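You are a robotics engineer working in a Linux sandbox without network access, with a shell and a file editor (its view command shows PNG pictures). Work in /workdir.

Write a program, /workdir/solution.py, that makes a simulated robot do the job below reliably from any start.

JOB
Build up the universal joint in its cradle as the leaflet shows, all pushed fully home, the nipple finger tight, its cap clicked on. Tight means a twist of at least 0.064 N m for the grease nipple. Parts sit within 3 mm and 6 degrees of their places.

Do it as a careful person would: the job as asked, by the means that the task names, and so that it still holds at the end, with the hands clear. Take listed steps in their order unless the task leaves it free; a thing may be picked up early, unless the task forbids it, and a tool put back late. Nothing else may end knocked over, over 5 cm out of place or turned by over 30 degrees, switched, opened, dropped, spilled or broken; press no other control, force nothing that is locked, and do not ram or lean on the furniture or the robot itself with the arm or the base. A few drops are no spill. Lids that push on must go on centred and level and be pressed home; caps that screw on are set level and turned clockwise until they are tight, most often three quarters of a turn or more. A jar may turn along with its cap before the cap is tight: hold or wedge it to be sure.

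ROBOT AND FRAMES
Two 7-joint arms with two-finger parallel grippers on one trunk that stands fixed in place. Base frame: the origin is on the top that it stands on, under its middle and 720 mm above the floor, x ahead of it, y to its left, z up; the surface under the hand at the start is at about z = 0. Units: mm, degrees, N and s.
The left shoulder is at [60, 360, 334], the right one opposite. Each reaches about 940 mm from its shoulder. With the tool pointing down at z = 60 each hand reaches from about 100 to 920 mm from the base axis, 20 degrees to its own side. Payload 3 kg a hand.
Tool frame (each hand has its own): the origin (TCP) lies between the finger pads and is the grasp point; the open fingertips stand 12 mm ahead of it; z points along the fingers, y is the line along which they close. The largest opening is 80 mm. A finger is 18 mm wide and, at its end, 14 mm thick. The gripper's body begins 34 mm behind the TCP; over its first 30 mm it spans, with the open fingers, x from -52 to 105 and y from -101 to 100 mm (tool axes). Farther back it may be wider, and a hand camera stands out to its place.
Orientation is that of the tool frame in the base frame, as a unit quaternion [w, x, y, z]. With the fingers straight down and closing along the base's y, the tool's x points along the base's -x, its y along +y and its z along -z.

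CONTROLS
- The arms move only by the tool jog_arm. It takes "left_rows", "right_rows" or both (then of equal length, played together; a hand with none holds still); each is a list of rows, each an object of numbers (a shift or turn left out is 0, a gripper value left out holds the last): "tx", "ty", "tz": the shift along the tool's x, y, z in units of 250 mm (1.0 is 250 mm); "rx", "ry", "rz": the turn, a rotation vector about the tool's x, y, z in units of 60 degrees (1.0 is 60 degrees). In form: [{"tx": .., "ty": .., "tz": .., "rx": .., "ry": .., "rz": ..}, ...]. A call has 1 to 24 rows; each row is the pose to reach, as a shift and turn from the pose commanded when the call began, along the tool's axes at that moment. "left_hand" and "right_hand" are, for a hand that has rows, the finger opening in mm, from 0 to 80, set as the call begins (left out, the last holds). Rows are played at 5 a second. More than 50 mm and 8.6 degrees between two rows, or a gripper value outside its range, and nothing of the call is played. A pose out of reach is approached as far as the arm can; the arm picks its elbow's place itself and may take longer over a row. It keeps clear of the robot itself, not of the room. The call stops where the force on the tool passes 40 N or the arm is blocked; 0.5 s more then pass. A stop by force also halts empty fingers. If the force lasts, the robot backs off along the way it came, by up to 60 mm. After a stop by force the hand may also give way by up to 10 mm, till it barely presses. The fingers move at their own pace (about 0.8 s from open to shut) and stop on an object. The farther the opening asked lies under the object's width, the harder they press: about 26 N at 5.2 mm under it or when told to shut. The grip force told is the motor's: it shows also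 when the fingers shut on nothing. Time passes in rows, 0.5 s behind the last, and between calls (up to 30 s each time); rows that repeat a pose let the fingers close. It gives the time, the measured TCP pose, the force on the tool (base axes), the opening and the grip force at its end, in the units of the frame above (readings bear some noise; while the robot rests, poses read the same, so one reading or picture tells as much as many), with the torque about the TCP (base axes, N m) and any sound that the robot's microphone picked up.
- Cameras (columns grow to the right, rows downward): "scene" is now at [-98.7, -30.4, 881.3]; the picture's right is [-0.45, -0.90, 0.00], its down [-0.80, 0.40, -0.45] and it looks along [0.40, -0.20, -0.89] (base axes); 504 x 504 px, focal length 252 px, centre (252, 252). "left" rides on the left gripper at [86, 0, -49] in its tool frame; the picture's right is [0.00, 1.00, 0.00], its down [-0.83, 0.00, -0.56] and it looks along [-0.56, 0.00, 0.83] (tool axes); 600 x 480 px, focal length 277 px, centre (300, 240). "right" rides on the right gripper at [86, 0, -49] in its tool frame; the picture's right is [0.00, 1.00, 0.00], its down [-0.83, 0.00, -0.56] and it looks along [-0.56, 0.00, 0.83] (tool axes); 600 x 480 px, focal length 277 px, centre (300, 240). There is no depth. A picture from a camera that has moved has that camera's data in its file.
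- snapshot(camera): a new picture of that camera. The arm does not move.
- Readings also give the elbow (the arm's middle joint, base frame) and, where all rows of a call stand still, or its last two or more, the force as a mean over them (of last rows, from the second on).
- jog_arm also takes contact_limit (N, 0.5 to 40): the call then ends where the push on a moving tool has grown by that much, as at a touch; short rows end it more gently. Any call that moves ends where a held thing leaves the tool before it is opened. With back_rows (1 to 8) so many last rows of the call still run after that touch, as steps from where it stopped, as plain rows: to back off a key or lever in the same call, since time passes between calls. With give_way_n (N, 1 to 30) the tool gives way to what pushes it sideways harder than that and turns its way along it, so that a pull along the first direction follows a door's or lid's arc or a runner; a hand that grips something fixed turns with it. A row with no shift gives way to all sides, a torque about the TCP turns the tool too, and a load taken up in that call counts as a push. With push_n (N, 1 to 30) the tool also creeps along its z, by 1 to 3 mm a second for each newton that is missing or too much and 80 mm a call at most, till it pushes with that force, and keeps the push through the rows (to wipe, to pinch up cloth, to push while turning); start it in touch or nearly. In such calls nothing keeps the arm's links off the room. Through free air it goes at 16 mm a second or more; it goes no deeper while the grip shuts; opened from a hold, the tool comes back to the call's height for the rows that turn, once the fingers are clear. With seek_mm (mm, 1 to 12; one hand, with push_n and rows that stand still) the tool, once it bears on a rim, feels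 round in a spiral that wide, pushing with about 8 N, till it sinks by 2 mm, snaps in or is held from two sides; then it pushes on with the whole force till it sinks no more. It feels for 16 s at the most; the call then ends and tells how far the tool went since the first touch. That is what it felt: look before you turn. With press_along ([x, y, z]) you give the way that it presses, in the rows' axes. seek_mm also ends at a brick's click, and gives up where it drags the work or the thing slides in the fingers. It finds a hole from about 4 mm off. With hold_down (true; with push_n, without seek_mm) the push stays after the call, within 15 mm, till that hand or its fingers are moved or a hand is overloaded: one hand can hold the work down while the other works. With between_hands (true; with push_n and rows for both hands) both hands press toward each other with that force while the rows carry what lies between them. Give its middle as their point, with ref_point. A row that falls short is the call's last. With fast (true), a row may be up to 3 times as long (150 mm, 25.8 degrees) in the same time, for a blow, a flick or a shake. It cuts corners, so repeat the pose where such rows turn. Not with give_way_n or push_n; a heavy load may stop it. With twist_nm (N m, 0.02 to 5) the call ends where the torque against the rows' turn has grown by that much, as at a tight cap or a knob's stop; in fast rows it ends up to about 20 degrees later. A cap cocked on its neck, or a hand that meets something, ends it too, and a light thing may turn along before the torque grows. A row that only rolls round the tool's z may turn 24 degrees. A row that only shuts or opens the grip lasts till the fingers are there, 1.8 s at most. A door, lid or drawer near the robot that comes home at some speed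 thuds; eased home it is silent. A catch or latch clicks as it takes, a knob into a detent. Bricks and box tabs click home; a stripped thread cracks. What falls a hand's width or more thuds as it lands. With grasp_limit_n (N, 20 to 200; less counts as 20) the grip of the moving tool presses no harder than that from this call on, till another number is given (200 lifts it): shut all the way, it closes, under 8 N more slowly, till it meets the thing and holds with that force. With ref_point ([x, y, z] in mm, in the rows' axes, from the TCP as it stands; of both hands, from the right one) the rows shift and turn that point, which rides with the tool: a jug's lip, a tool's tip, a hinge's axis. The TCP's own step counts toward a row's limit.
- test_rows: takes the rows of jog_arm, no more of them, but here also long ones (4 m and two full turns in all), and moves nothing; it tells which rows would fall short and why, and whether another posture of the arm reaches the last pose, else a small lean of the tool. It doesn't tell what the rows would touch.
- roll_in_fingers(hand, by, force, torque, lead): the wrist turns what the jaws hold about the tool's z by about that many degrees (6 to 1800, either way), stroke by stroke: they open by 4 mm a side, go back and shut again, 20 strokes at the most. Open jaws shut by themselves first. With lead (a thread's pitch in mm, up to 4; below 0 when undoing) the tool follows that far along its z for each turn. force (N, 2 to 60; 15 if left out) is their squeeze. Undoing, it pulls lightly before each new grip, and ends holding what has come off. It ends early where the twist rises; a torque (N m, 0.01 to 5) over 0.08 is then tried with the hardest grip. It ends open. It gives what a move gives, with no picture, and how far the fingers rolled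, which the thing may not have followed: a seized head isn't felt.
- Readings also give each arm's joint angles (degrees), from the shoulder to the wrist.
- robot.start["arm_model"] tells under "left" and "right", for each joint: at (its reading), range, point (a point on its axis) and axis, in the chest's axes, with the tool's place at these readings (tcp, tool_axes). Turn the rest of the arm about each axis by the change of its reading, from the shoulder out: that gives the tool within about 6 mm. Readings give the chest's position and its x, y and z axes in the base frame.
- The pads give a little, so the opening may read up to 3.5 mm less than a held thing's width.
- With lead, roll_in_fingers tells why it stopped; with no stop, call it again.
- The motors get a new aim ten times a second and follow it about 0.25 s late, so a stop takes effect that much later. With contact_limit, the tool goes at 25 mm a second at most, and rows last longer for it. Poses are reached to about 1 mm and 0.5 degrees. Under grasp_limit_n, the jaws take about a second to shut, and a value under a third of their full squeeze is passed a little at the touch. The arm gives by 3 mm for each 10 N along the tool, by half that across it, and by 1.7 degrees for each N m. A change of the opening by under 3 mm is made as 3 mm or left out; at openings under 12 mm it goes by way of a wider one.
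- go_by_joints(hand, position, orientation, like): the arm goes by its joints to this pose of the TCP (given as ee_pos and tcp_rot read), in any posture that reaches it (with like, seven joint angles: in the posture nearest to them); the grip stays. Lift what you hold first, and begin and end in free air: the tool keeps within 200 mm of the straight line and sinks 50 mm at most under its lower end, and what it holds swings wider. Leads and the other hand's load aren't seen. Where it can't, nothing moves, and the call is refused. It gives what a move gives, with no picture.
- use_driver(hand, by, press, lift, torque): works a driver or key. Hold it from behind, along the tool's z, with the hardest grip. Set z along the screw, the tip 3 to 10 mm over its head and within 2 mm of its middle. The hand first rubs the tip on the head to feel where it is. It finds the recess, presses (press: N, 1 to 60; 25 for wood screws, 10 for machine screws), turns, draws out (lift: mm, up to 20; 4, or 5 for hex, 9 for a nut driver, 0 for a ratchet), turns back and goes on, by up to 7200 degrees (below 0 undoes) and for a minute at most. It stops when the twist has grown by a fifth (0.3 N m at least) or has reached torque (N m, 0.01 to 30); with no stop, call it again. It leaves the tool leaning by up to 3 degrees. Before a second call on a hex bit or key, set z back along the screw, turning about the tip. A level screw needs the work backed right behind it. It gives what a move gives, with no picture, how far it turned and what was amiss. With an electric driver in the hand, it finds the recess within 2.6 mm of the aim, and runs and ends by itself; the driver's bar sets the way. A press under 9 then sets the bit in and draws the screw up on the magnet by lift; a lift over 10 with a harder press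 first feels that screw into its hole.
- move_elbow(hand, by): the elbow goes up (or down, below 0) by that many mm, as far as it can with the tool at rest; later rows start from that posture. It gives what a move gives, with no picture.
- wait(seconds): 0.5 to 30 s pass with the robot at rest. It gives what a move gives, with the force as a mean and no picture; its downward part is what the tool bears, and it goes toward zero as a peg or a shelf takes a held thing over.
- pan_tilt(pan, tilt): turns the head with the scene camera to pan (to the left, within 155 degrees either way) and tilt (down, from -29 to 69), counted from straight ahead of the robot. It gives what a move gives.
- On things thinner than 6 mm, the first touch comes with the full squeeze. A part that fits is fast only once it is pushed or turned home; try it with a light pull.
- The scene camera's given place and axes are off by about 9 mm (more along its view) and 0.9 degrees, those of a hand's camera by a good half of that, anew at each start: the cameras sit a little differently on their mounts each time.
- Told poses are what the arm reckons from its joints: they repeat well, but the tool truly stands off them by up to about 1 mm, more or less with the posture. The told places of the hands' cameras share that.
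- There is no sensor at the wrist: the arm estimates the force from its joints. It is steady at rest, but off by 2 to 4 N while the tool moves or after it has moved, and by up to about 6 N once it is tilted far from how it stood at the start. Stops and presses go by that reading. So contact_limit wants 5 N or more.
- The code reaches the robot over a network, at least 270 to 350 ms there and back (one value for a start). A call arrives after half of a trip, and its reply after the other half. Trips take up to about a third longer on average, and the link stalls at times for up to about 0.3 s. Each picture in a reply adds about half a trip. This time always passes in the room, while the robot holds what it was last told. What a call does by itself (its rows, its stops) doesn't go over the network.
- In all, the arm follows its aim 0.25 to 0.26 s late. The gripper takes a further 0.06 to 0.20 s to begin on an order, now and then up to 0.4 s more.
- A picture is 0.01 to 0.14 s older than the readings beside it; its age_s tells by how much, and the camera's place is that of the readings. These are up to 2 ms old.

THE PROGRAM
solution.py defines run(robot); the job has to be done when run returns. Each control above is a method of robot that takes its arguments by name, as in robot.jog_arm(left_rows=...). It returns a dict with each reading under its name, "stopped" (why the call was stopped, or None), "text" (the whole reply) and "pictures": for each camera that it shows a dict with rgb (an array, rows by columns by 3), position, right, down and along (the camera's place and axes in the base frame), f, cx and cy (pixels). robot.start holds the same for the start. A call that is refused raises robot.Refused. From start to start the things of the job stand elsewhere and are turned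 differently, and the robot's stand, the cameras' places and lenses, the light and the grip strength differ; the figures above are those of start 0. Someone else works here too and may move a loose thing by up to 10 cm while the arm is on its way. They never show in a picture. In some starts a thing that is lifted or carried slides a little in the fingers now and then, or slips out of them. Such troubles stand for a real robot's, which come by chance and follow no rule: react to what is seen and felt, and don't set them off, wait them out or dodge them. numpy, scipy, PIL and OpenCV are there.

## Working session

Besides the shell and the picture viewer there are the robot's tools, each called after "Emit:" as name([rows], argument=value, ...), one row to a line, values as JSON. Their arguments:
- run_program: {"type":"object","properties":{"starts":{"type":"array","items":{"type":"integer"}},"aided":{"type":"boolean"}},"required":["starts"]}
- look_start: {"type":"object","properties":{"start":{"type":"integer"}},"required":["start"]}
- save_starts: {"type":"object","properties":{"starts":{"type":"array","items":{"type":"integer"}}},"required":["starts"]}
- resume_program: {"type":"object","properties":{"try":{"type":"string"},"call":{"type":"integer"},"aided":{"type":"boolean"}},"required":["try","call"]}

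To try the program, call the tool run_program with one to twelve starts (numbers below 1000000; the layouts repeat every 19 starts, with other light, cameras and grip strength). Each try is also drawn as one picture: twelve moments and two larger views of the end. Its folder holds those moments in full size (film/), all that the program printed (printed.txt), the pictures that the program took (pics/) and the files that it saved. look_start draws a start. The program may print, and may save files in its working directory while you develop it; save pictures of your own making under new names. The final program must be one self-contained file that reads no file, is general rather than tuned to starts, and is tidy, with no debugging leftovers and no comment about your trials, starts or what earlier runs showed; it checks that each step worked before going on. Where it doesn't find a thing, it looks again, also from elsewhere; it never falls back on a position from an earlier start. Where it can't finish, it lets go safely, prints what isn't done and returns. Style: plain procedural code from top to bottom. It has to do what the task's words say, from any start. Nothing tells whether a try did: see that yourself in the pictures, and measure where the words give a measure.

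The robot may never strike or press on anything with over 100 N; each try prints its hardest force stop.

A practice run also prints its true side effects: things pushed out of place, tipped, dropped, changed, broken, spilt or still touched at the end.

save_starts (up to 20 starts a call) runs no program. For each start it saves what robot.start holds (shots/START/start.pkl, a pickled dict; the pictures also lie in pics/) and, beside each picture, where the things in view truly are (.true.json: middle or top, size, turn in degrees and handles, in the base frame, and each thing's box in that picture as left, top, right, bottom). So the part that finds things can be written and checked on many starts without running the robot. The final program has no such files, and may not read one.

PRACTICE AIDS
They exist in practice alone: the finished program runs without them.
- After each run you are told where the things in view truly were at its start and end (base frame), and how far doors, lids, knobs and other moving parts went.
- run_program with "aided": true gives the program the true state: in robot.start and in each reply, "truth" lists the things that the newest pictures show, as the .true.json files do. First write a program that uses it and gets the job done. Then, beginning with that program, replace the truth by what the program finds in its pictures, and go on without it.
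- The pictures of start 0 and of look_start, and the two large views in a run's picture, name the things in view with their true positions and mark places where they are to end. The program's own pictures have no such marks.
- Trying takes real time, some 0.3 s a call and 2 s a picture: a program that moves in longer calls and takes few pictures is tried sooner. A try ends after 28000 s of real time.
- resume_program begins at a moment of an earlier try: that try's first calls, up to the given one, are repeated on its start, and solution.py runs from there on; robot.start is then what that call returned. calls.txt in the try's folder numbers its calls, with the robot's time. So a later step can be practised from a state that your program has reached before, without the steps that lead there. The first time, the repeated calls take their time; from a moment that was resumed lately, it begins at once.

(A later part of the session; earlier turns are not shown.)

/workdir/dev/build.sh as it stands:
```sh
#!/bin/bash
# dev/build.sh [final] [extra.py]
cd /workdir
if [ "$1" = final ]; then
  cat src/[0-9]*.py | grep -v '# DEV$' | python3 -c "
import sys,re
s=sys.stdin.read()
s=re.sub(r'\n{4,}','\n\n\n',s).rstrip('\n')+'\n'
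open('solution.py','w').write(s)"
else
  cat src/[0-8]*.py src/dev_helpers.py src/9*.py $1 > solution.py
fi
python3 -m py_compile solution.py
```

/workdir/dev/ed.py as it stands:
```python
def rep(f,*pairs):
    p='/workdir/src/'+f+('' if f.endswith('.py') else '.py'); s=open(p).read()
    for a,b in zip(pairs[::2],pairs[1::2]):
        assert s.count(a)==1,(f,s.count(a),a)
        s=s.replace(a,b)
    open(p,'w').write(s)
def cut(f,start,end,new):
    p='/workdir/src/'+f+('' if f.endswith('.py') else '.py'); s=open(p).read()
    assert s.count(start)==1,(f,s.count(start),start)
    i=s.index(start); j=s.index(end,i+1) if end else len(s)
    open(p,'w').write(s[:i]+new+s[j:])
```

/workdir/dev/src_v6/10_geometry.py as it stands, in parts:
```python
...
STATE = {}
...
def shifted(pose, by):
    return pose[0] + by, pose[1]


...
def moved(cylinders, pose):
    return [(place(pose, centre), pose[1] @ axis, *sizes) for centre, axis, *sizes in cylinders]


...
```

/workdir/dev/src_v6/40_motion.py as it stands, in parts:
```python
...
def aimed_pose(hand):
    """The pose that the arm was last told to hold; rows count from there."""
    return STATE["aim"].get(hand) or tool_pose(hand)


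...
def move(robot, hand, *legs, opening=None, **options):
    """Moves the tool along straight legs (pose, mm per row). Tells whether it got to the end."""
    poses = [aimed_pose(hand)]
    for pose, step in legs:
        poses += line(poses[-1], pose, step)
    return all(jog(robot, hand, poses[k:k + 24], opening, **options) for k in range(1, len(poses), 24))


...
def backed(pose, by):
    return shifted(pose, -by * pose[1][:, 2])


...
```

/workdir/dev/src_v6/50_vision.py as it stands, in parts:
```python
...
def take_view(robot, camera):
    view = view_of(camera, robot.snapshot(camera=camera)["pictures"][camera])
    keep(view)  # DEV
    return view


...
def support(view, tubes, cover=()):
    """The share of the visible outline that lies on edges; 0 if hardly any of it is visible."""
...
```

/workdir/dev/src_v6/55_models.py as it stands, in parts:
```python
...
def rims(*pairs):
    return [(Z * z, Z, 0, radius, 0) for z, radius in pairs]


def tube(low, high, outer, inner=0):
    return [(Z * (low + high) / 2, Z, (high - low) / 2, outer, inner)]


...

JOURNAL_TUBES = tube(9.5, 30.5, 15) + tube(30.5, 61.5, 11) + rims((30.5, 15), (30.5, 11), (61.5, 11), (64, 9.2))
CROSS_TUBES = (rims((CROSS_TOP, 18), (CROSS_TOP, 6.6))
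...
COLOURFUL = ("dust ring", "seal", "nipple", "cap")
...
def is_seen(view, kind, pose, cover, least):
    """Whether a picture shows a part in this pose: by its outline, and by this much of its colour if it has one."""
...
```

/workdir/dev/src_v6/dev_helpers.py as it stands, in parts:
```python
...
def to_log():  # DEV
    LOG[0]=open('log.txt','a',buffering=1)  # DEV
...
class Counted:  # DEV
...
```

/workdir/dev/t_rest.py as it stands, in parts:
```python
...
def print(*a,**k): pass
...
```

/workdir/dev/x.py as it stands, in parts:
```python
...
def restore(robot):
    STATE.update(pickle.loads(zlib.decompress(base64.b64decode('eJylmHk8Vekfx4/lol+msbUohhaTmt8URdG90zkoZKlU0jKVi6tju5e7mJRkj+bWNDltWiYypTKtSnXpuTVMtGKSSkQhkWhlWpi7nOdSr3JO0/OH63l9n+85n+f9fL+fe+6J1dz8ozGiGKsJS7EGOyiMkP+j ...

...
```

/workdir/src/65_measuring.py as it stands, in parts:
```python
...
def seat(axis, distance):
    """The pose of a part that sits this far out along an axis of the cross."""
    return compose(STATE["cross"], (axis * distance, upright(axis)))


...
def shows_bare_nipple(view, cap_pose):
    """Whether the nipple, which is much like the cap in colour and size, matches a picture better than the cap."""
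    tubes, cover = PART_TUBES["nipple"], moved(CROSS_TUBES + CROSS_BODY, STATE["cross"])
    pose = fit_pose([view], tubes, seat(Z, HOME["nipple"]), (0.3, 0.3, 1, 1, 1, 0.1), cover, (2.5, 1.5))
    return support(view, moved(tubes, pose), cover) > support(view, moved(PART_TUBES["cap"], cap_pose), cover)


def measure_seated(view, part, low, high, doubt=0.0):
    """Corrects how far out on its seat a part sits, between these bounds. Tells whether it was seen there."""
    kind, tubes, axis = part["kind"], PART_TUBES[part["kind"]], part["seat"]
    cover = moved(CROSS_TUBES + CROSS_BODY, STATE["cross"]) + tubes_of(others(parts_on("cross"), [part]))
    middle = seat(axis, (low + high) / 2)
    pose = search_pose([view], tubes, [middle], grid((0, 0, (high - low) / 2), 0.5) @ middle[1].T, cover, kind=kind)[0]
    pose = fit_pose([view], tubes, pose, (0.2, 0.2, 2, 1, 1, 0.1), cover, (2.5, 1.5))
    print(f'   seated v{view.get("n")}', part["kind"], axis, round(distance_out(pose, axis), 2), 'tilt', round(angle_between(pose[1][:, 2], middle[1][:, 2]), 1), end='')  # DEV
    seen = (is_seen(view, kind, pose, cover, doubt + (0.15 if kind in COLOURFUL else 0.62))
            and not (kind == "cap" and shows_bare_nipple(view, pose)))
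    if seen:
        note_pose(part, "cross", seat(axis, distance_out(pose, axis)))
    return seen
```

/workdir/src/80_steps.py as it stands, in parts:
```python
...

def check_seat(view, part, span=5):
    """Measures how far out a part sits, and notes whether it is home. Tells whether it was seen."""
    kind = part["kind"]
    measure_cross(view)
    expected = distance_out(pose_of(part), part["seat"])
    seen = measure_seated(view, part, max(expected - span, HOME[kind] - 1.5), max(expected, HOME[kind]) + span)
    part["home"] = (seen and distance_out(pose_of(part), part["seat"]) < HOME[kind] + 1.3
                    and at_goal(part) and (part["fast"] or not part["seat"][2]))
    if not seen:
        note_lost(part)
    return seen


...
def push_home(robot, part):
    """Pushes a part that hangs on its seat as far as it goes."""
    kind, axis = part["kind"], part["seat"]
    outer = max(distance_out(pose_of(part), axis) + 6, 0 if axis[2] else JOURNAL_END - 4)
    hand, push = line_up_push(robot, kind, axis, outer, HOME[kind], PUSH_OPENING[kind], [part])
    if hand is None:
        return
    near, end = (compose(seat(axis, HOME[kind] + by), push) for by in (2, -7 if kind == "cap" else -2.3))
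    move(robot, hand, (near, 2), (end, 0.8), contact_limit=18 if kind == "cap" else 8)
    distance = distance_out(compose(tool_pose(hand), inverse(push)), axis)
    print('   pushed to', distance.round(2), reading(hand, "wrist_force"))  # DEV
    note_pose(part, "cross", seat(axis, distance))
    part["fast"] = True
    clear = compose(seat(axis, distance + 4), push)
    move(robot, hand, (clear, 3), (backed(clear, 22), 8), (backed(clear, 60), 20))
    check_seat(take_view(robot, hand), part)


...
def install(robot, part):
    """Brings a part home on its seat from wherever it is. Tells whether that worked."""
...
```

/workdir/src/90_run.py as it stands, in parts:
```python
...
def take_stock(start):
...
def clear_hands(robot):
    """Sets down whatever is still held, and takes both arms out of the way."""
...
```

```bash
cd /workdir; cp -r src dev/src_v7; cat > dev/e.py <<'EOF'
exec(open('/workdir/dev/ed.py').read())
rep('55_models',
'''JOURNAL_TUBES = tube(9.5, 30.5, 15)''','''JOURNAL_TIP = tube(45, 61.5, 11) + rims((61.5, 11), (64, 9.2))
JOURNAL_TUBES = tube(9.5, 30.5, 15)''')
rep('65_measuring',
'''    seen = (is_seen(view, kind, pose, cover, doubt + (0.15 if kind in COLOURFUL else 0.62))
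            and not (kind == "cap" and shows_bare_nipple(view, pose)))
''','''    # A cup has no colour to go by, so its outline has to be plain, or plainer than that of the bare journal.
    bare = support(view, moved(JOURNAL_TIP, seat(axis, 0)), cover)
    least = doubt + (0.15 if kind in COLOURFUL else np.clip(bare + 0.25, 0.5, 0.62))
    seen = is_seen(view, kind, pose, cover, least) and not (kind == "cap" and shows_bare_nipple(view, pose))
''')
rep('80_steps',
'def check_seat(view, part, span=5):','def check_seat(view, part, span=5, slack=1.3):',
'HOME[kind] + 1.3\n','HOME[kind] + slack\n',
'''    move(robot, hand, (clear, 3), (backed(clear, 22), 8), (backed(clear, 60), 20))
    check_seat(take_view(robot, hand), part)''','''    move(robot, hand, (clear, 3), (backed(clear, 22), 8), (backed(clear, 60), 20))
    check_seat(take_view(robot, hand), part, slack=2.3 if kind == "cap" else 1.3)''')
EOF
python3 dev/e.py; cat src/70_grips.py; grep -al "   drag " runs/*/log.txt
```

```text
# ---------------------------------------------------------------- ways to hold and to push a part
# A grip is a tool pose in the frame of the part.

SIDE_ON = np.column_stack([Z, Y, -X])
PUSH_OPENING = {"dust ring": 26.0, "seal": 26.0, "cup": 20.0, "cap": 0.0}

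# How far from the middle of the cross a part is still clear of its seat, from where on it stays when let go,
# and how far in the hand takes it.
CLEAR = {"dust ring": 71.0, "seal": 71.0, "cup": 82.0, "nipple": 35.0, "cap": 47.0}
ENGAGED = {"dust ring": 58.7, "seal": 58.7, "cup": 66.0, "nipple": 29.0, "cap": 37.0}
TAKEN_TO = {"dust ring": 54.0, "seal": 57.3, "cup": 53.0, "nipple": 25.5, "cap": 28.0}

# The angles from the upright at which a part may be set down outside a holder, the better first.
REST_PITCHES = {"dust ring": [(0, 180)], "seal": [(0, 180)], "cup": [(0,), (90,), (180,)],
                "nipple": [(0,), (90,)], "cap": [(0,), (90,), (180,)]}

FAIR_MERIT = 0.2
POOR_MERIT = -0.6


def squashes(kind, grip):
    """A seal that is held across goes oval, so it can be carried that way but not fitted."""
    return kind == "seal" and not is_pinch(grip)


def sweep(grip):
    """How far to one side of the hand a part stands; the closing finger sweeps it to the middle."""
    return abs(inverse(grip)[0][1])


def openings(kind, grip):
    """How far the fingers are opened to take a part, to let it go, and while they hold it."""
    width = width_in(kind, grip)
    return width + 12.5 + 2 * sweep(grip), width + (6.5 if is_pinch(grip) else 9.5), width - 11 * squashes(kind, grip)


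def both_ways(grips):
    return [spun(grip, angle) for grip in grips for angle in (0, 180)]


def tip_depth(tilt):
    """How far the lowest corner of the fingertips lies under the TCP when the tool leans."""
    return FINGERTIP * np.cos(np.radians(tilt)) + PAD_HALF_WIDTH * abs(np.sin(np.radians(tilt)))


def from_the_end(tip_height, tilts):
    """Grips from the outer end of a part, with the lowest corner of the fingertips at a height along it."""
    return both_ways((Z * (tip_height + tip_depth(tilt)), about(Y, tilt - 90) @ SIDE_ON) for tilt in tilts)


def grips_for(kind):
    """Rings are pinched by their wall, at one side; cups are held across, nipple and cap from above."""
    if kind in RINGS:
        return [compose(grip, (-X * 21.6, np.eye(3))) for grip in both_ways([spun((X * 7, SIDE_ON), 90)])]
    if kind == "cup":
        return both_ways((X * (tip_depth(tilt) - 9), about(Y, tilt) @ SIDE_ON) for tilt in range(-40, 1, 10))
    if kind == "nipple":
        return from_the_end(-3.5, [0, 15, 30, 45])
    leaning = [shifted(grip, X * 6) for grip in from_the_end(-5, [25, 40, 52])]
    aside = [shifted(grip, (7, side * 26, 0)) for grip in from_the_end(-5, [23]) for side in (-1, 1)]
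    return from_the_end(-5, [0, 15]) + leaning + aside


def stray_grips(part):
    """Grips across a part that lies anyhow, as low as the ground allows, with the tool upright or leaning."""
    centre, axes = pose_of(part)
    raised = over_cross(centre)
    low = centre - Z * min(7, centre[2] - on_ground(centre)[2] - (1.5 if raised else 0.8))
    leans = (0, 25, 35, 43, 50) + (65, 75) * bool(raised)
    grasps = []
    for side, lean in itertools.product((-axes[:, 1], axes[:, 1])[:1 if abs(axes[2, 2]) > 0.98 else 2], leans):
        ahead = unit(np.cross(side, Z))
        tool = np.column_stack([-ahead, np.cross(Z, ahead), -Z]) @ about(Y, -lean)
        # The lower corner of the fingertips comes under the middle of a ring, and short of it on thicker parts.
        short = 2 * PAD_HALF_WIDTH * np.cos(np.radians(lean)) - 8
        if part["kind"] in RINGS and lean:
            short = min(short, 0)
        grasps.append((low - ahead * short - tool @ (PAD_HALF_WIDTH, 0, FINGERTIP), tool))
    camera_up = [grasp for grasp in both_ways(grasps) if grasp[1][2, 0] > -0.6]
    return [compose(inverse((centre, axes)), grasp) for grasp in camera_up]


def rescue_grips(kind, cover):
    """Grips of all sorts, across a part and along it, that hold a point of it this far inside the edge of the pads."""
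    span, wall = min(HALF[kind] - 0.5, WIDTH[kind] / 4), RADIUS[kind] - 3.5 if RADIUS[kind] > 10 else 0
    across = [(axes, np.outer([-span, span], Z)) for axes in about(Y, np.arange(0, 360, 15)) @ SIDE_ON]
    along = [(SIDE_ON @ about(Z, angle), circle(wall, 24)) for angle in (-90, 90)]
    return [[(min(points, key=lambda point: point @ axes @ (side, 0, 1))
              - axes @ (side * (PAD_HALF_WIDTH - cover), 0, FINGERTIP - cover), axes)
             for axes, points in sort for side in (-1, 0, 1)] for sort in (across, along)]


def pushes_for(kind):
    """Tool poses that touch a part's outer face: astride the journal, or with the fingertips on the cap."""
    if kind == "cap":
        return from_the_end(HALF[kind], [0, 15, 30])
    return both_ways([(X * 3.5 + Z * (HALF[kind] + PAD_HALF_WIDTH), SIDE_ON)])


def from_above(pose, grip, step, lean=56.6):
    """The angles by which a grip may be turned round a part so that the hand leans no more than this."""
    return [angle for angle in np.arange(0, 360, step)
            if angle_between(compose(spun(pose, angle), grip)[1][:, 2], -Z) < lean]


def lifting(grasp, lift):
    """The stroke that comes down to a grasp, lifts what it holds and backs away."""
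    free = shifted(grasp, Z * lift)
    return [backed(grasp, 60), grasp, free, backed(free, 55)]


def spins_round(kind, pose, grip):
    """The angles from which a grip can come down on a resting part."""
    step = 60 if kind == "nipple" else 7.5 if kind == "cup" else 15
    return from_above(pose, grip, step, 80 if over_cross(pose[0]) else 56.6)


def pick_strokes(kind, pose, grip):
    """Strokes that come down on a resting part and take it up."""
    strokes = []
    for angle in spins_round(kind, pose, grip):
        # A hand that leans sideways takes a cup higher up, to keep its lower finger off the frame.
        rise = min(13.5 * abs(np.sin(np.radians(angle))), 3.5) if kind == "cup" and abs(pose[1][2, 2]) < 0.5 else 0
        strokes.append(lifting(compose(spun(pose, angle), shifted(grip, X * rise)), 20))
    return strokes


def seat_strokes(axis, grip, outer, inner):
    """Strokes that come down beside a seat and then go in along it. The hand does not lean in over the cross."""
    strokes = []
    for angle in from_above(seat(axis, 0), grip, 30 if axis[2] else 15) if grip[1][2, 2] < 0.12 else []:
        start, end = (compose(spun(seat(axis, distance), angle), grip) for distance in (outer, inner))
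        strokes.append([backed(start, 40), start, end, backed(end, 60)])
    return strokes


def free_rests(part):
    """Groups of poses in which a part may be set down to be gripped anew, the better first.

    A ring that lies on top of the cross leaves room for the steep grip that it takes to stand it in a holder.
    The last groups lie a little over the ground, for grips in which the fingertips stand out beyond the part.
    """
    kind = part["kind"]
    holders = [compose(STATE["kit"], (centre, axes @ about(X, flip)))
               for centre, axes in holder_poses(kind) for flip in (0, 180)[:1 + (kind != "nipple")]]
    spots = on_ground(place(STATE["kit"], [(0, 0, 0)] if kind in RINGS else FREE_SPOTS))
    groups = [[rest for spot in spots for rest in resting_poses(kind, spot + Z * height, pitches, 90)]
              for height in (0, 7) for pitches in REST_PITCHES[kind]]
    taken = [pose_of(other)[0] for other in others(parts_on("kit"), [part])]
    return [[rest for rest in rests if all(length(rest[0] - centre) > 30 for centre in taken)]
            for rests in [holders] + groups]


def place_options(hand, part, axis, grip):
    """The options to put a part on a seat or, without an axis, to set it down."""
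    kind, fingers = part["kind"], openings(part["kind"], grip)[1:]
    grip = compose(grip, (inverse(grip)[0] * Y, np.eye(3)))
    if axis is not None:
        return ranked(hand, seat_strokes(axis, grip, CLEAR[kind], max(TAKEN_TO[kind], HOME[kind])), fingers, [part])
    for rank, rests in enumerate(free_rests(part)):
        ends = [shifted(compose(spun(rest, angle), grip), Z * 3)
                for rest in rests for angle in spins_round(kind, rest, grip)]
        options = ranked(hand, [[backed(end, 60), end] for end in ends], fingers, [part])
        if options:
            return [(merit - 0.7 * rank, *rest) for merit, *rest in options]
    return []


def ways_to_pick(part, grips, without=()):
    """For each hand and grip that can take a part from where it rests or hangs, the options to do so."""
    kind, pose, ways = part["kind"], pose_of(part), {}
    for hand, (number, grip) in itertools.product(HANDS, enumerate(grips)):
        if part["on"] == "cross":
            distance = distance_out(pose, part["seat"])
            strokes = [stroke[::-1] for stroke in seat_strokes(part["seat"], grip, CLEAR[kind], distance)]
        else:
            strokes = pick_strokes(kind, pose, grip)
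        options = ranked(hand, strokes, openings(kind, grip)[::2], [part, *without])
        if options:
            ways[hand, number] = [(merit - sweep(grip) / 200, *rest) for merit, *rest in options[:10]]
    return ways


def ways_to_place(part, axis, grips, holds):
    """For each of these hands and grips, the options to put a part down."""
    return {(hand, number): place_options(hand, part, axis, grips[number])[:10] for hand, number in holds}


def carries(picking, placing):
    """The options to pick a part up, each rated together with the best way to put it down afterwards."""
    return [(max(min(merit, put[0]) + (merit + put[0]) / 5 - effort(posture, put[3]) for put in placing[hold]),
             hand, stroke, posture)
            for hold in picking if placing[hold] for merit, hand, stroke, posture in picking[hold]]


def best_merit(options):
    return max([option[0] for option in options], default=-2)


def seats_for(part):
    """The goal of a part, then the free journals on which it could change hands or grips, then None for the board."""
    taken = [fitted["seat"] for fitted in parts_on("cross") if fitted["kind"] == part["kind"]]
    free = [axis for axis in JOURNALS if all(axis @ other < 1 for other in taken + [part["goal"]])]
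    return [part["goal"]] + ([] if part["goal"][2] else free) + [None]


def onward_merit(part, axis):
    """How well a part that hung on this journal could be taken on to its goal."""
    hung = {**part, "on": "cross", "seat": axis, "pose": (axis * TAKEN_TO[part["kind"]], upright(axis))}
    grips = grips_for(part["kind"])
    picking = ways_to_pick(hung, grips)
    return best_merit(carries(picking, ways_to_place(hung, part["goal"], grips, picking)))


def things_round(part):
    centre = pose_of(part)[0]
    return sorted(obstacles([part]), key=lambda thing: length(thing[0] - centre))[:40]


def open_ways(part):
    """Shifts along the board that nothing bars, each with the merit of picking the part up there, the best first."""
    centre, ways = pose_of(part)[0], []
    for way in circle(45, 12):
        end = resting_poses(part["kind"], on_ground(centre + way), [0], 360)[0]
        path = np.linspace(on_ground(centre + way * 0.4), on_ground(end[0]), 4)[None] + Z * 8
        if (off_board(np.vstack([centre, end[0] + circle(15, 4)])).max() == 0
                and cylinder_gap((path, np.full(4, RADIUS[part["kind"]] - 3)), things_round(part)) > 0):
            there = {**part, "pose": compose(inverse(STATE["kit"]), end)}
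            picking = ways_to_pick(there, stray_grips(there)[::2], [part])
            ways.append((best_merit(sum(picking.values(), [])), way))
    return sorted(ways, key=lambda way: -way[0])


def drag_options(part):
    """The options to set one fingertip on a part, or in the hole of a ring, and draw it out of a tight spot."""
    kind, (centre, axes), options = part["kind"], pose_of(part), []
    top, play = 2 * centre - on_ground(centre), 0
    if kind in RINGS and abs(axes[2, 2]) > 0.7:
        top, play = centre + Z * HALF[kind], 7
    presses = []
    for yaw, pitch, roll in itertools.product(range(0, 360, 15), range(-65, 66, 10), (-30, -15, -3, 3, 15, 30)):
        tool = about(Z, yaw) @ DOWN @ about(Y, pitch) @ about(X, roll)
        edge = tool @ (np.sign(-tool[2]) * (PAD_HALF_WIDTH, 46, FINGERTIP))
        presses.append((top - tool[:, 2] * [play, play, 0] - edge, tool))
    presses = [press for press, gap in zip(presses, grasp_gaps(presses, [80], things_round(part))[0]) if gap > 0]
    for worth, way in open_ways(part):
        strokes = [[backed(shifted(press, Z * 5), 50), press, shifted(press, way),
                    backed(shifted(press, way + Z * 8), 50)] for press in presses[::len(presses) // 80 + 1]]
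        options += [(min(merit, worth), *rest)
                    for hand in HANDS for merit, *rest in ranked(hand, strokes, [80], [part], 8)]
        if best_merit(options) > 0:
            break
    return options


def rescue_options(part):
    """The options to get a part out of a tight spot in any grip that will hold it, the firmer the better."""
    kind, pose, things, options = part["kind"], pose_of(part), things_round(part), []
    for cover in (6, 3.5, 2.5):
        for grips in rescue_grips(kind, cover):
            grasps = [compose(spun(pose, angle), grip) for grip in grips for angle in from_above(pose, grip, 15, 76)]
            fingers = np.add(width_in(kind, grips[0]), (0, 6))
            raised = [shifted(grasp, Z * 12) for grasp in grasps]
            gaps = grasp_gaps(grasps + raised, fingers, things)[0] if grasps else []
            strokes = [lifting(grasp, 12 if raised_gap > 0 else 4)
                       for grasp, gap, raised_gap in zip(grasps, gaps, gaps[len(grasps):]) if gap > 0]
            options += [(merit - (6 - cover) / 8, *rest) for hand in HANDS
                        for merit, *rest in ranked(hand, strokes[::len(strokes) // 100 + 1], fingers, [part], 8)]
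        if best_merit(options) > FAIR_MERIT:
            break
    return options


def plan_carry(part):
    """The best plan for a part: its merit, the seat to take it to, and the options to pick it up for that."""
    hanging, plans = part["on"] == "cross", []
    for grips, drawback in [(grips_for(part["kind"]), 0), (stray_grips(part), 0.2)][:2 - hanging]:
        picking = ways_to_pick(part, grips)
        seats = seats_for(part)[:None if drawback or hanging else -1]
        for axis in [None] if squashes(part["kind"], grips[0]) else seats:
            options = carries(picking, ways_to_place(part, axis, grips, picking))
            merit, detour = best_merit(options), 0 if axis is part["goal"] else 0.5 if axis is None else 0.15
            if options and detour and axis is not None:
                merit = min(merit, onward_merit(part, axis))
            if merit > FAIR_MERIT - 0.4 * (hanging and not detour):
                return merit, axis, options
            plans.append((merit - drawback - detour if merit > -2 else -9, axis, options))
        if max(plan[0] for plan in plans) > -0.2:
            break
    if not hanging and max(plan[0] for plan in plans) < POOR_MERIT:
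        options = rescue_options(part)
        plans.append((best_merit(options) - 1.5 if options else -9, None, options))
    return max(plans, key=lambda plan: plan[0])


def share_out(parts):
    """These parts in the order of the journals that get them, so that the hardest carry is the easiest."""
    grips = grips_for(parts[0]["kind"])
    picking = [ways_to_pick(part, grips) for part in parts]
    placing = [ways_to_place(parts[0], axis, grips, set().union(*picking)) for axis in JOURNALS]
    table = np.array([[best_merit(carries(picks, puts)) for puts in placing] for picks in picking])
    print('   share', parts[0]["kind"], '\n', table.round(2))  # DEV
    table[:, 0] = np.maximum(table[:, 0], np.minimum(table[:, 1:].max(axis=1), FAIR_MERIT))
    orders = itertools.permutations(range(len(parts)))
    return [parts[k] for k in max(orders, key=lambda order: sorted(table[order, range(len(parts))].round(2)))]
runs/038_start35/log.txt
```

```bash
cd /workdir; grep -an "   drag \|^STEP" runs/038_start35/log.txt | grep -a -B2 -A4 "drag"; ls dev/x_*; cat dev/embed.py; ls runs | tail -30
```

```text
153:STEP dust ring [-0. -1. -0.] [-0. -1. -0.] None 219.1 calls 112
173:STEP dust ring [-0. -1. -0.] [-0. -1. -0.] kit 269.1 calls 135
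175:   drag 0.68
186:STEP dust ring [-0. -1. -0.] [-0. -1. -0.] None 306.5 calls 147
197:STEP dust ring [-0. -1. -0.] [-0. -1. -0.] kit 328.5 calls 159
199:   drag 0.93
209:STEP dust ring [-0. -1. -0.] [-0. -1. -0.] None 373.0 calls 170
249:STEP dust ring [-0. -1. -0.] [-0. -1. -0.] kit 484.4 calls 213
262:STEP dust ring [-0. -1. -0.] None left 526.6 calls 224
270:STEP dust ring [-0. -1. -0.] None None 542.5 calls 231
dev/x_drop.py
dev/x_probe.py
dev/x_probe2.py
dev/x_rand.py
dev/x_run_rand.py
dev/x_short.py
dev/x_tol.py
# embed.py file.pkl : prints code that restores STATE from a kept view
import sys,pickle,base64,zlib
v,st=pickle.load(open(sys.argv[1],'rb'))
st={k:x for k,x in st.items() if k!='readings'}
print("import base64,zlib\ndef restore(robot):\n    STATE.update(pickle.loads(zlib.decompress(base64.b64decode(%r)))); STATE['readings']=robot.start"%base64.b64encode(zlib.compress(pickle.dumps(st))).decode())
036_start20
037_start19
037_start20
038_start1048
038_start1053
038_start2000
038_start2001
038_start2002
038_start21
038_start23
038_start26
038_start29
038_start30
038_start33
038_start35
039_start1048
040_start1048
041_start30
042_start3002
042_start3003
042_start3004
042_start3005
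042_start3006
042_start3010
042_start3012
042_start3013
042_start3014
042_start3015
042_start3017
042_start3020
```

```bash
cd /workdir; sed -n 165,215p runs/038_start35/log.txt | cut -c1-220; sed -n 130,150p runs/038_start35/calls.txt | cut -c1-150
```

```text
   begin left merit 0.95 at [ 396.4 -101.7  123.5] z [-0.28  0.48 -0.83] x [-0.41  0.72  0.56]
   goq l 260.3 [325.2, -94.1, 146.5] e [0.3, -0.1, -0.1, 0.2] F [0.3, -1.3, 0.3] op 79.4 0.0 J [61, 30, 1, 103, -8, 81, -9] 1  
   goq l 261.7 [396.3, -101.8, 123.6] e [-0.1, -0.1, 0.1, 0.2] F [-0.9, -0.5, -0.3] op 79.4 0.1 J [56, 40, -2, 90, -2, 84, -4] 1  
   jog l 263.5 [396.2, -102.0, 123.4] e [-0.2, -0.3, -0.1, 0.3] F [-0.2, -0.3, 0.1] op 79.4 0.1 J [56, 40, -2, 90, -2, 84, -5]   
   jog l 266.3 [338.3, -12.7, 123.1] e [-0.1, -0.1, -0.4, 0.1] F [0.0, -1.5, 0.1] op 79.4 0.1 J [56, 24, -1, 118, -3, 73, -4]   
   jog l 269.1 [257.6, -82.2, 123.4] e [-0.2, -0.3, -0.1, 0.0] F [0.7, -0.7, 1.3] op 79.4 0.1 J [61, 26, 4, 113, 1, 75, 5]   
   examined [298. -46.  21.] [32, 33, 34] None [('dust ring', [297.0, -46.0, 23.0], 156.0, 162)]
   loose dust ring 0.81 [0.81, 0.81, 0.81] [297.  -46.3  22.4] [-0.29 -0.01  0.96] [0.79 0.69 0.77] [0.88 0.85 0.87]
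STEP dust ring [-0. -1. -0.] [-0. -1. -0.] kit 269.1 calls 135
   plan None 24 -1.17 0.33
   drag 0.68
   begin left merit 0.68 at [260.1 -31.2  49.8] z [-0.36 -0.33 -0.88] x [-0.23 -0.88  0.42]
   goq l 287.7 [242.5, -80.7, 156.1] e [-0.2, 0.2, -0.3, 0.4] F [1.0, -1.0, -0.3] op 79.4 0.0 J [62, 18, 1, 120, 13, 71, 19] 1  
   goq l 289.8 [260.1, -48.9, 144.4] e [0.1, -0.4, 0.0, 0.2] F [0.5, -1.2, 0.5] op 79.4 0.1 J [63, 8, -7, 141, 45, 46, 64] 4  
   goq l 291.2 [278.4, -14.7, 98.3] e [0.5, 0.2, -0.3, 0.1] F [0.2, -0.5, 0.1] op 79.4 0.2 J [54, 10, 1, 146, 59, 34, 74] 2  
   resting v35 dust ring [296.89 -47.15  22.25] [-0.13 -0.86 -0.17] [-0.29 -0.    0.96]      support 0.75 contrast 0.86
   jog l 295.7 [260.5, -32.6, 54.8] e [0.5, -0.5, 0.1, 0.2] F [-0.4, -0.9, 0.4] op 79.4 0.1 J [55, 19, 5, 143, 68, 29, 68]   
   jog l 298.7 [259.5, -32.3, 50.2] e [-0.5, -0.2, 12.5, 0.4] F [-1.0, 0.1, 0.4] op 79.4 0.1 J [54, 19, 5, 143, 69, 28, 66]   stopped in row 11 (left hand): the force on the tool changed by as muc
   jog l 302.6 [260.0, -61.8, 44.6] e [0.5, 15.5, -5.6, 0.3] F [0.5, 0.7, 0.3] op 79.4 0.1 J [56, 23, 6, 139, 68, 28, 69]   stopped in row 13 (left hand): the force on the tool passed its limit 
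   jog l 304.5 [260.2, -61.3, 52.5] e [0.2, 0.5, -0.1, 0.2] F [0.3, 0.4, -0.7] op 79.4 0.1 J [56, 21, 6, 139, 67, 28, 71]   
   jog l 306.5 [281.7, -42.3, 104.9] e [0.7, -0.2, -0.3, 0.2] F [0.0, 0.5, -1.1] op 79.4 0.0 J [54, 12, 2, 143, 57, 34, 77]   
STEP dust ring [-0. -1. -0.] [-0. -1. -0.] None 306.5 calls 147
   begin left merit 0.95 at [ 308.7 -131.2  306.8] z [-0.28 -0.48 -0.83] x [-0.41 -0.72  0.56]
   goq l 309.0 [308.6, -131.6, 307.2] e [-0.1, -0.4, 0.4, 0.2] F [0.3, -0.1, 0.0] op 79.4 0.1 J [54, -3, 4, 131, 45, 45, 86] 2  
   kit [ 279.21 -187.52   94.59] [-0.07  0.07 -0.17] [0.85]
   begin left merit 0.93 at [411.6 -29.9 128.3] z [-0.48 -0.28 -0.83] x [-0.72 -0.41  0.56]
   goq l 321.0 [411.3, -30.2, 128.1] e [-0.3, -0.3, -0.2, 0.5] F [0.2, -0.2, -0.6] op 79.4 0.1 J [32, 22, 8, 122, 36, 55, 43] 0  
   jog l 322.8 [411.2, -30.4, 128.4] e [-0.4, -0.5, 0.1, 0.3] F [0.3, -0.2, -0.6] op 79.4 0.1 J [32, 22, 8, 122, 36, 55, 44]   
   jog l 325.7 [352.9, 59.0, 128.1] e [0.0, 0.3, -0.2, 0.2] F [-1.1, -2.4, 0.2] op 79.4 0.1 J [29, 9, 7, 142, 39, 52, 35]   
   jog l 328.5 [272.5, -11.1, 128.8] e [-0.3, 0.1, 0.5, 0.1] F [0.0, -0.4, -1.2] op 79.4 0.0 J [36, 7, 15, 145, 48, 45, 41]   
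   examined [296. -49.  26.] [39, 40, 41] None [('dust ring', [305.0, -73.0, 22.0], 127.0, 163)]
   loose dust ring 0.78 [0.57, 0.78, 0.5] [303.8 -73.8  23.1] [-0.14 -0.24  0.96] [0.57 0.75 0.83] [0.87 0.83 0.85]
STEP dust ring [-0. -1. -0.] [-0. -1. -0.] kit 328.5 calls 159
   plan None 48 -0.64 0.86
   drag 0.93
   begin left merit 0.93 at [ 339.3 -102.    40.6] z [ 0.   -0.1  -0.99] x [ 0.5   0.86 -0.09]
   goq l 353.3 [313.6, -39.7, 105.2] e [-0.1, -0.6, 0.4, 0.1] F [0.5, 0.4, -0.1] op 79.4 0.1 J [44, 14, 10, 139, 26, 33, -12] 1  
   goq l 355.6 [339.0, -97.5, 95.4] e [-0.3, -0.5, 0.0, 0.2] F [1.0, -0.4, -0.9] op 79.4 0.1 J [53, 20, 5, 134, 3, 21, -65] 2  
   resting v42 dust ring [304.26 -73.23  23.  ] [ 0.48  0.53 -0.06] [-0.15 -0.23  0.96]      support 0.61 contrast 0.80
   jog l 360.2 [340.1, -101.1, 45.8] e [0.3, 0.4, 0.2, 0.3] F [1.4, 0.0, -0.3] op 79.4 0.0 J [53, 28, 5, 132, 2, 15, -64]   
   jog l 364.4 [340.0, -101.4, 36.3] e [0.2, 0.1, 7.7, 0.4] F [0.8, 0.7, 0.8] op 79.4 0.1 J [52, 30, 6, 131, 2, 15, -65]   stopped in row 17 (left hand): the force on the tool changed by as muc
   jog l 369.0 [378.9, -124.4, 34.2] e [-0.1, -0.5, -2.1, 0.3] F [-0.7, 1.8, 5.2] op 79.6 0.8 J [50, 34, 6, 122, 2, 20, -66]   
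   jog l 371.1 [379.1, -124.2, 40.1] e [0.2, 0.2, -2.1, 0.4] F [1.5, 0.4, -0.7] op 79.4 0.1 J [50, 33, 6, 123, 1, 20, -66]   
   jog l 373.0 [378.4, -117.9, 99.9] e [-1.0, 0.5, -2.0, 0.4] F [0.2, 0.3, -0.5] op 79.4 0.1 J [49, 24, 7, 126, 2, 26, -66]   
STEP dust ring [-0. -1. -0.] [-0. -1. -0.] None 373.0 calls 170
   begin right merit 0.97 at [ 338.5 -153.   295.6] z [-0.48 -0.28 -0.83] x [-0.72 -0.41  0.56]
   goq l 375.9 [478.1, -29.8, 191.0] e [0.2, -0.8, 0.7, 0.1] F [1.0, -0.3, -0.2] op 79.4 0.0 J [32, 13, 10, 125, 0, 38, -54] 0  
   goq l 377.6 [562.4, 148.1, 294.6] e [-0.1, 0.4, 0.3, 0.2] F [2.1, -0.7, -1.5] op 79.4 0.1 J [22, 1, 0, 124, 1, 53, -38] 5  
   goq l 379.3 [554.5, 332.2, 393.4] e [-0.3, 0.1, -0.2, 0.2] F [1.9, -0.6, -0.8] op 79.4 0.0 J [1, -12, 2, 123, 0, 68, -21] 0  
   goq l 380.6 [502.6, 438.5, 431.9] e [-0.3, 0.2, -0.5, 0.4] F [1.0, 0.1, -0.7] op 79.4 0.0 J [-10, -20, -1, 125, 0, 75, -10] 0  
   goq r 382.2 [367.2, -216.4, 481.4] e [0.3, 0.2, -0.1, 0.3] F [0.8, 0.0, -0.9] op 69.7 0.1 J [30, -28, -5, 122, 1, 103, 2] 1  
130 263.9 s snapshot
131 266.3 s jog_arm
132 266.6 s snapshot
133 269.1 s jog_arm
134 269.4 s snapshot
135 270.0 s snapshot
136 287.7 s go_by_joints
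137 289.8 s go_by_joints
138 291.2 s go_by_joints
139 291.5 s test_rows
140 291.9 s snapshot
141 295.7 s jog_arm
142 298.7 s jog_arm
143 299.1 s snapshot
144 302.6 s jog_arm
145 302.9 s snapshot
146 304.5 s jog_arm
147 306.5 s jog_arm
148 309.0 s go_by_joints
149 309.4 s test_rows
150 309.8 s snapshot
```

```bash
cd /workdir; python3 dev/embed.py runs/038_start35/v034.pkl > dev/x.py; cat >> dev/x.py <<'EOF'

def run(robot):
    robot = Counted(robot); to_log(); restore(robot); STATE["aim"]={}
    part=[p for p in STATE["parts"] if p["kind"]=="dust ring" and p["on"] is None and not p["home"]][0]
    print('TEST', install(robot, part))
    clear_hands(robot)
    print('END', STATE["readings"]["t"])
EOF
dev/build.sh dev/x.py && echo ok; sed -n 150,160p runs/038_start35/log.txt | cut -c1-150
```

```text
ok
   jog l 217.1 [320.5, -59.4, 40.4] e [-0.0, -0.0, 0.3, 0.2] F [-0.4, -0.4, -0.2] op 4.6 36.1 J [60, 25, -1, 137, 2, 18, -33]   
The dust ring has slipped out of the fingers.
   jog l 219.1 [320.4, -58.8, 115.4] e [-0.2, 0.5, 0.3, 0.2] F [0.2, 0.1, -1.6] op 0.0 24.8 J [59, 13, -1, 139, 1, 28, -32]   stopped in row 6 (left h
STEP dust ring [-0. -1. -0.] [-0. -1. -0.] None 219.1 calls 112
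   begin left merit 0.94 at [ 249.3 -241.5  306.7] z [ 0.28  0.48 -0.83] x [0.41 0.72 0.56]
   goq l 222.3 [296.6, -181.0, 190.2] e [-0.3, -0.6, 0.2, 0.2] F [0.9, 0.1, 0.3] op 0.0 24.9 J [67, 24, 2, 106, -12, 64, -35] 3  
   goq l 224.3 [249.4, -241.7, 306.6] e [0.1, -0.2, -0.1, 0.2] F [2.1, 0.7, 0.1] op 0.0 24.8 J [79, 34, 1, 73, -22, 100, -38] 2  
   kit [ 279.81 -185.27   94.41] [-0.08  0.06 -0.12] [0.83]
   begin left merit 0.94 at [ 390.3 -109.8  128.1] z [ 0.    0.56 -0.83] x [0.   0.83 0.56]
   goq l 234.9 [390.7, -109.6, 127.9] e [0.4, 0.2, -0.2, 0.3] F [1.4, -0.9, 1.4] op 0.0 25.0 J [64, 37, -5, 95, -14, 79, -24] 0  
   jog l 237.6 [390.6, -109.8, 128.0] e [0.3, -0.0, -0.1, 0.4] F [1.3, -0.8, 1.4] op 79.4 0.1 J [64, 37, -5, 95, -14, 79, -24]   
```

Emit:
resume_program(try="038_start35", call=135, aided=true)

```text
start 35: the program ran to its end; ended at 496 s after 93 calls; force stops 0; side effects: none; picture: runs/043_start35/film.png
truly, at the start (base frame, mm): 
truly, at the end (base frame, mm): dust ring middle [280.0, -152.0, 94.0], turned 0.0 degrees; rubber seal middle [205.0, 43.0, 33.0], turned -90.0 degrees; needle cup middle [215.0, -335.0, 34.0], turned -90.0 degrees; dust ring middle [313.0, -186.0, 94.0], turned -90.0 degrees; rubber seal middle [263.0, 43.0, 33.0], turned -90.0 degrees; needle cup middle [215.0, -415.0, 34.0], turned -90.0 degrees; dust ring middle [280.0, -219.0, 94.0], turned 0.0 degrees; rubber seal middle [321.0, 43.0, 33.0], turned -90.0 degrees; needle cup middle [300.0, -335.0, 34.0], turned -90.0 degrees; dust ring middle [246.0, -185.0, 94.0], turned 90.0 degrees; rubber seal middle [379.0, 43.0, 33.0], turned -90.0 degrees; needle cup middle [300.0, -415.0, 34.0], turned -90.0 degrees; grease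 nipple middle [385.0, -336.0, 33.0], turned -90.0 degrees; dust cap middle [337.0, -380.0, 22.0], turned -108.0 degrees; wing nut middle [300.0, 341.0, 157.0], turned -90.0 degrees; copper washer middle [300.0, 341.0, 143.0], turned -90.0 degrees
TEST True
END 495.5
```

```bash
cd /workdir; grep -av "goq" runs/043_start35/log.txt | cut -c1-200 | head -70
```

```text
STEP dust ring [-0. -1. -0.] [-0. -1. -0.] None 270.0 calls 0
   begin left merit 0.94 at [ 249.8 -240.9  306.8] z [ 0.28  0.48 -0.83] x [0.41 0.72 0.56]
   kit [ 280.12 -184.97   94.54] [-0.07  0.06 -0.13] [0.83]
   begin left merit 0.94 at [ 390.7 -109.5  128.2] z [ 0.    0.56 -0.83] x [0.   0.83 0.56]
   jog l 286.1 [390.7, -109.4, 128.7] e [0.0, 0.1, 0.5, 0.2] F [0.8, 0.2, 0.6] op 79.4 0.0 J [64, 37, -4, 95, -14, 79, -24]   
   jog l 289.0 [345.1, -13.4, 128.0] e [-0.3, -0.1, -0.2, 0.2] F [0.4, -0.4, 0.2] op 79.4 0.0 J [63, 21, -4, 121, -17, 68, -21]   
   jog l 291.8 [256.0, -71.4, 127.9] e [-0.1, -0.4, -0.3, 0.1] F [0.3, 0.5, -1.2] op 79.4 0.0 J [68, 23, 2, 117, -12, 72, -13]   
   examined [321. -36.  26.] [2, 3, 4] None [('dust ring', [297.0, -46.0, 23.0], 156.0, 162)]
   loose dust ring 0.56 [0.56, 0.55, 0.4] [299.5 -46.8  19.8] [0.45 0.08 0.89] [0.6  0.47 0.6 ] [0.52 0.57 0.62]
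   begin left merit 0.95 at [ 397.5 -103.1  122.5] z [-0.28  0.48 -0.83] x [-0.41  0.72  0.56]
   jog l 314.4 [397.5, -103.1, 122.1] e [-0.0, 0.0, -0.4, 0.3] F [0.2, -0.4, 1.0] op 79.4 0.2 J [54, 40, 1, 90, -4, 84, -3]   
   jog l 317.3 [340.1, -14.1, 121.9] e [-0.2, -0.6, -0.6, 0.3] F [-0.6, -1.2, 0.0] op 79.4 0.0 J [53, 24, 2, 117, -4, 73, -3]   
   jog l 320.0 [259.1, -81.8, 122.6] e [-0.0, 0.3, 0.1, 0.3] F [-0.7, -1.1, -0.1] op 79.4 0.1 J [58, 26, 7, 113, 0, 75, 6]   
   examined [300. -47.  20.] [5, 6, 7] None [('dust ring', [297.0, -46.0, 23.0], 156.0, 162)]
   loose dust ring 0.81 [0.81, 0.8, 0.81] [296.7 -46.2  22.2] [-0.29  0.01  0.96] [0.79 0.69 0.75] [0.89 0.87 0.87]
STEP dust ring [-0. -1. -0.] [-0. -1. -0.] kit 320.0 calls 23
   plan None 12 0.36 0.36
   begin left merit 0.36 at [298.6 -46.2  31. ] z [-0.68  0.01 -0.73] x [-0.73  0.01  0.68]
   resting v8 dust ring [296.36 -46.77  21.97] [-0.38 -0.59 -0.18] [ 0.29 -0.   -0.96]      support 0.65 contrast 0.87
   jog l 345.5 [298.5, -47.0, 34.0] e [0.3, -0.2, 0.2, 0.2] F [0.2, -1.2, -0.6] op 48.5 0.0 J [42, 35, 8, 119, 31, 61, 25]   
   jog l 348.4 [298.2, -47.2, 30.3] e [-0.0, -0.4, 3.5, 0.2] F [-0.2, -2.4, 1.2] op 48.5 0.2 J [42, 35, 8, 119, 31, 60, 25]   stopped in row 10 (left hand): the force on the tool changed by as muc
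   jog l 350.2 [298.2, -47.2, 30.3] e [0.0, 0.0, 0.0, 0.0] F [-0.2, -2.5, 0.7] op 34.6 36.4 J [42, 35, 8, 119, 31, 60, 25]   
   jog l 352.2 [335.3, -47.1, 91.9] e [-0.2, 0.1, 0.7, 0.4] F [-0.6, -2.0, -0.8] op 34.6 36.1 J [40, 30, 6, 116, 28, 69, 28]   
STEP dust ring [-0. -1. -0.] None left 352.2 calls 32
   begin left merit 0.74 at [328.9 -36.2  40.5] z [-0.5   0.   -0.86] x [ 0.86 -0.   -0.5 ]
   held v9 dust ring [ 0.   -0.02 -0.19] [-0.1 -0.1 -0.1]  0.88
   jog l 363.4 [328.9, -35.7, 51.4] e [0.1, 0.5, 0.1, 0.2] F [0.4, -0.8, -0.1] op 34.6 35.5 J [36, 29, 13, 125, 21, 50, -149]   
   jog l 367.9 [329.8, -37.7, 45.2] e [1.0, -1.5, 7.9, 0.2] F [0.8, -1.6, 0.3] op 34.2 36.1 J [36, 30, 14, 125, 21, 49, -148]   stopped in row 18 (left hand): the force on the tool changed by as muc
   jog l 370.8 [359.9, -37.2, 96.8] e [-0.2, 0.9, -0.2, 0.1] F [-0.1, -0.5, -0.9] op 45.2 0.1 J [34, 25, 13, 122, 19, 57, -147]   
STEP dust ring [-0. -1. -0.] None None 370.8 calls 39
   begin left merit 0.96 at [ 246.6 -133.1  306.9] z [ 0.28 -0.48 -0.83] x [ 0.41 -0.72  0.56]
   kit [ 280.06 -187.55   94.68] [-0.07  0.06 -0.21] [0.81]
   begin left merit 0.93 at [ 364.4 -108.2  128.4] z [ 0.28  0.48 -0.83] x [0.41 0.72 0.56]
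   jog l 390.7 [364.3, -108.8, 128.1] e [-0.1, -0.6, -0.3, 0.2] F [1.3, -0.3, 0.2] op 80.0 0.1 J [70, 29, -6, 109, -27, 65, -39]   
   jog l 393.6 [320.3, -11.5, 128.5] e [0.0, -0.0, 0.1, 0.2] F [0.5, -0.1, -0.6] op 80.0 0.0 J [70, 15, -6, 132, -31, 58, -33]   
   jog l 396.4 [230.1, -68.0, 128.4] e [-0.2, 0.0, 0.0, 0.2] F [1.2, 0.5, 0.4] op 80.0 0.0 J [76, 18, 1, 127, -26, 64, -26]   
   examined [323. -40.  26.] [11, 12, 13] None [('dust ring', [301.0, -39.0, 23.0], -11.0, 160)]
   loose dust ring 0.84 [0.74, 0.84, 0.75] [301.  -39.1  23.2] [-0.33 -0.02  0.94] [0.83 0.71 0.87] [0.88 0.85 0.87]
STEP dust ring [-0. -1. -0.] None kit 396.4 calls 53
   plan [-0. -1. -0.] 6 -0.53 -0.33
   begin right merit -0.33 at [298.3 -39.3  31. ] z [-0.42 -0.03 -0.91] x [-0.9  -0.05  0.42]
   resting v14 dust ring [301.47 -39.4   23.18] [ 0.44 -0.31 -0.04] [-0.33 -0.02  0.94]      support 0.71 contrast 0.94
   jog r 427.1 [299.2, -39.6, 33.8] e [0.5, -0.0, -0.2, 0.3] F [0.3, -1.3, 0.5] op 48.8 0.1 J [37, 22, 11, 142, 22, 38, 24]   
   jog r 430.4 [299.2, -39.4, 29.9] e [0.5, 0.2, 2.9, 0.2] F [-0.3, -1.7, 0.2] op 48.8 0.0 J [37, 22, 11, 141, 22, 37, 24]   stopped in row 12 (right hand): the force on the tool changed by as mu
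   jog r 432.0 [299.3, -39.5, 29.9] e [0.1, -0.1, 0.0, 0.0] F [-0.2, -1.5, 0.0] op 34.0 35.6 J [37, 22, 11, 141, 22, 37, 24]   
   jog r 434.3 [321.4, -38.9, 100.8] e [-0.5, -0.7, -0.0, 0.2] F [-0.9, -1.5, -1.8] op 34.0 35.8 J [36, 13, 10, 140, 20, 48, 26]   
STEP dust ring [-0. -1. -0.] [-0. -1. -0.] right 434.3 calls 64
   begin right merit -0.20 at [ 279.5 -265.3   94.5] z [-0.35  0.71 -0.61] x [-0.35 -0.7  -0.62]
   held v15 dust ring [-0.35 -0.07  0.38] [ 0.1 -0.9  0.1]  0.93
   cross v15 [ 279.7  -187.24   94.  ] [0.01 0.02 0.22] 0.81
   jog r 445.8 [279.7, -265.5, 94.2] e [-0.4, -0.0, 0.0, 0.2] F [-0.2, -2.5, -0.9] op 34.0 35.0 J [-83, 7, 78, 167, 47, 53, -124]   
   cross v16 [ 279.6  -186.53   93.84] [-0.02  0.01  0.42] 0.72
   held v16 dust ring [ 0.18 -0.02  0.  ] [ 0.  -0.6  0. ]  0.89
   jog r 448.6 [280.2, -260.6, 94.0] e [-0.1, 0.1, -0.3, 0.2] F [-0.9, -2.0, -1.6] op 34.0 36.1 J [-82, 8, 78, 167, 47, 53, -123]   
   jog r 454.2 [280.1, -249.7, 94.0] e [-0.1, 0.5, -0.3, 0.2] F [-0.9, -2.1, -2.8] op 34.0 36.3 J [-82, 9, 80, 167, 48, 51, -122]   
   jog r 455.9 [280.4, -247.7, 93.7] e [0.2, -0.0, -0.6, 0.2] F [-0.8, -2.3, -2.1] op 34.0 36.1 J [-81, 9, 80, 167, 48, 51, -122]   
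   taken to 54.05 
   jog r 459.0 [302.4, -288.7, 131.4] e [0.2, 0.4, -0.2, 0.2] F [-0.9, -2.8, -1.6] op 45.0 0.1 J [-81, -14, 75, 162, 53, 75, -130]   
   cross v17 [ 280.14 -187.17   94.09] [-0.02  0.02 -0.18] 0.87
   seated v17 dust ring [-0. -1. -0.] 53.82 tilt 0.1      support 0.96 contrast 0.80
STEP dust ring [-0. -1. -0.] [-0. -1. -0.] cross 459.0 calls 76
   begin left merit 0.96 at [ 279.9 -258.3   97.6] z [-0. -0. -1.] x [ 0.  1. -0.]
   cross v18 [ 279.23 -186.78   94.3 ] [ 0.    0.11 -0.54] 0.79
   jog l 479.0 [279.0, -257.3, 97.4] e [0.4, 0.6, -0.4, 0.2] F [-0.1, 0.2, 1.0] op 25.8 0.0 J [71, 36, -1, 103, 1, 41, -20]   
   jog l 483.6 [278.9, -230.9, 97.6] e [0.1, -1.8, -0.2, 0.2] F [3.1, -5.3, -0.7] op 25.8 0.1 J [70, 33, -1, 109, 1, 38, -21]   
   pushed to 33.03 [ 3.1 -5.3 -0.7]
   jog l 486.0 [279.5, -234.3, 157.5] e [0.6, 0.6, -0.3, 0.1] F [1.4, 0.9, -0.9] op 25.8 0.0 J [70, 27, 0, 108, 0, 45, -21]   
   cross v19 [ 279.21 -185.9    94.7 ] [ 0.02 -0.01 -0.51] 0.69
   seated v19 dust ring [-0. -1. -0.] 32.3 tilt 0.5      support 0.73 contrast 0.36
TEST True
```

```bash
cd /workdir; cat > dev/x.py <<'EOF'

def run(robot):
    take_stock(robot.start)
    hand="right"
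    p=aimed_pose(hand)
    try:
        print('TEST', move(robot, hand, (shifted(p, X*12), 3), push_n=5, press_along=(-p[1][2]).tolist(), contact_limit=15))
        print('TEST', STATE["readings"]["text"][:600])
    except robot.Refused as e:
        print('TEST refused', e)
EOF
dev/build.sh dev/x.py && echo ok
```

```text
ok
```

Emit:
run_program(starts=[0], aided=true)

```text
start 0: the program ran to its end; ended at 2 s after 1 calls; force stops 0; side effects: none; picture: runs/044_start0/film.png
truly, at the start (base frame, mm): dust ring middle [205.0, -37.0, 33.0], turned -90.0 degrees; rubber seal middle [205.0, 43.0, 33.0], turned -90.0 degrees; needle cup middle [215.0, -335.0, 34.0], turned -90.0 degrees; dust ring middle [263.0, -37.0, 33.0], turned -90.0 degrees; rubber seal middle [263.0, 43.0, 33.0], turned -90.0 degrees; dust ring middle [321.0, -37.0, 33.0], turned -90.0 degrees; rubber seal middle [321.0, 43.0, 33.0], turned -90.0 degrees; needle cup middle [300.0, -335.0, 34.0], turned -90.0 degrees; dust ring middle [379.0, -37.0, 33.0], turned -90.0 degrees; rubber seal middle [379.0, 43.0, 33.0], turned -90.0 degrees; needle cup middle [300.0, -415.0, 34.0], turned -90.0 degrees; grease nipple middle [385.0, -336.0, 33.0], turned -90.0 degrees; dust cap middle [422.0, -434.0, 22.0], turned 57.0 degrees; leaflet middle [773.0, 29.0, 133.0], turned -94.0 degrees; pebble middle [605.0, 34.0, 4.0], turned -71.0 degrees; pebble middle [600.0, -27.0, 5.0], turned 53.0 degrees
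truly, at the end (base frame, mm): 
   jog r 1.7 [462.1, -488.3, 349.8] e [0.0, -0.5, -10.3, 0.0] F [-0.6, 0.4, 0.3] op 80.1 0.1 J [-17, -23, 0, 140, 0, 63, -18]   
TEST True
TEST t: 1.7
left_ee_pos: [565.5, 22.5, 363.0]
left_tcp_rot: [0.0, -0.001, 1.0, 0.0]
left_wrist_force: [0.0, 0.0, -0.1]
left_moment: [0.0, 0.0, 0.0]
left_opening: 80.1
left_grip_force: 0.1
left_joint angles: [29.7, 9.2, 4.3, 102.1, -0.7, 68.7, 34.3]
left_elbow: [171.1, 289.0, 633.1]
right_ee_pos: [462.1, -488.3, 349.8]
right_tcp_rot: [0.0, 0.001, 1.0, 0.0]
right_wrist_force: [-0.6, 0.4, 0.3]
right_moment: [0.05, -0.04, 0.03]
right_opening: 80.1
right_grip_force: 0.1
right_joint angles: [-17.4, -22.7, -0.2, 139.6, -0.1, 63.0, -17.6]
right_elbow: [16.0, -347.0, 657.1]
right joints allow a turn about t
```

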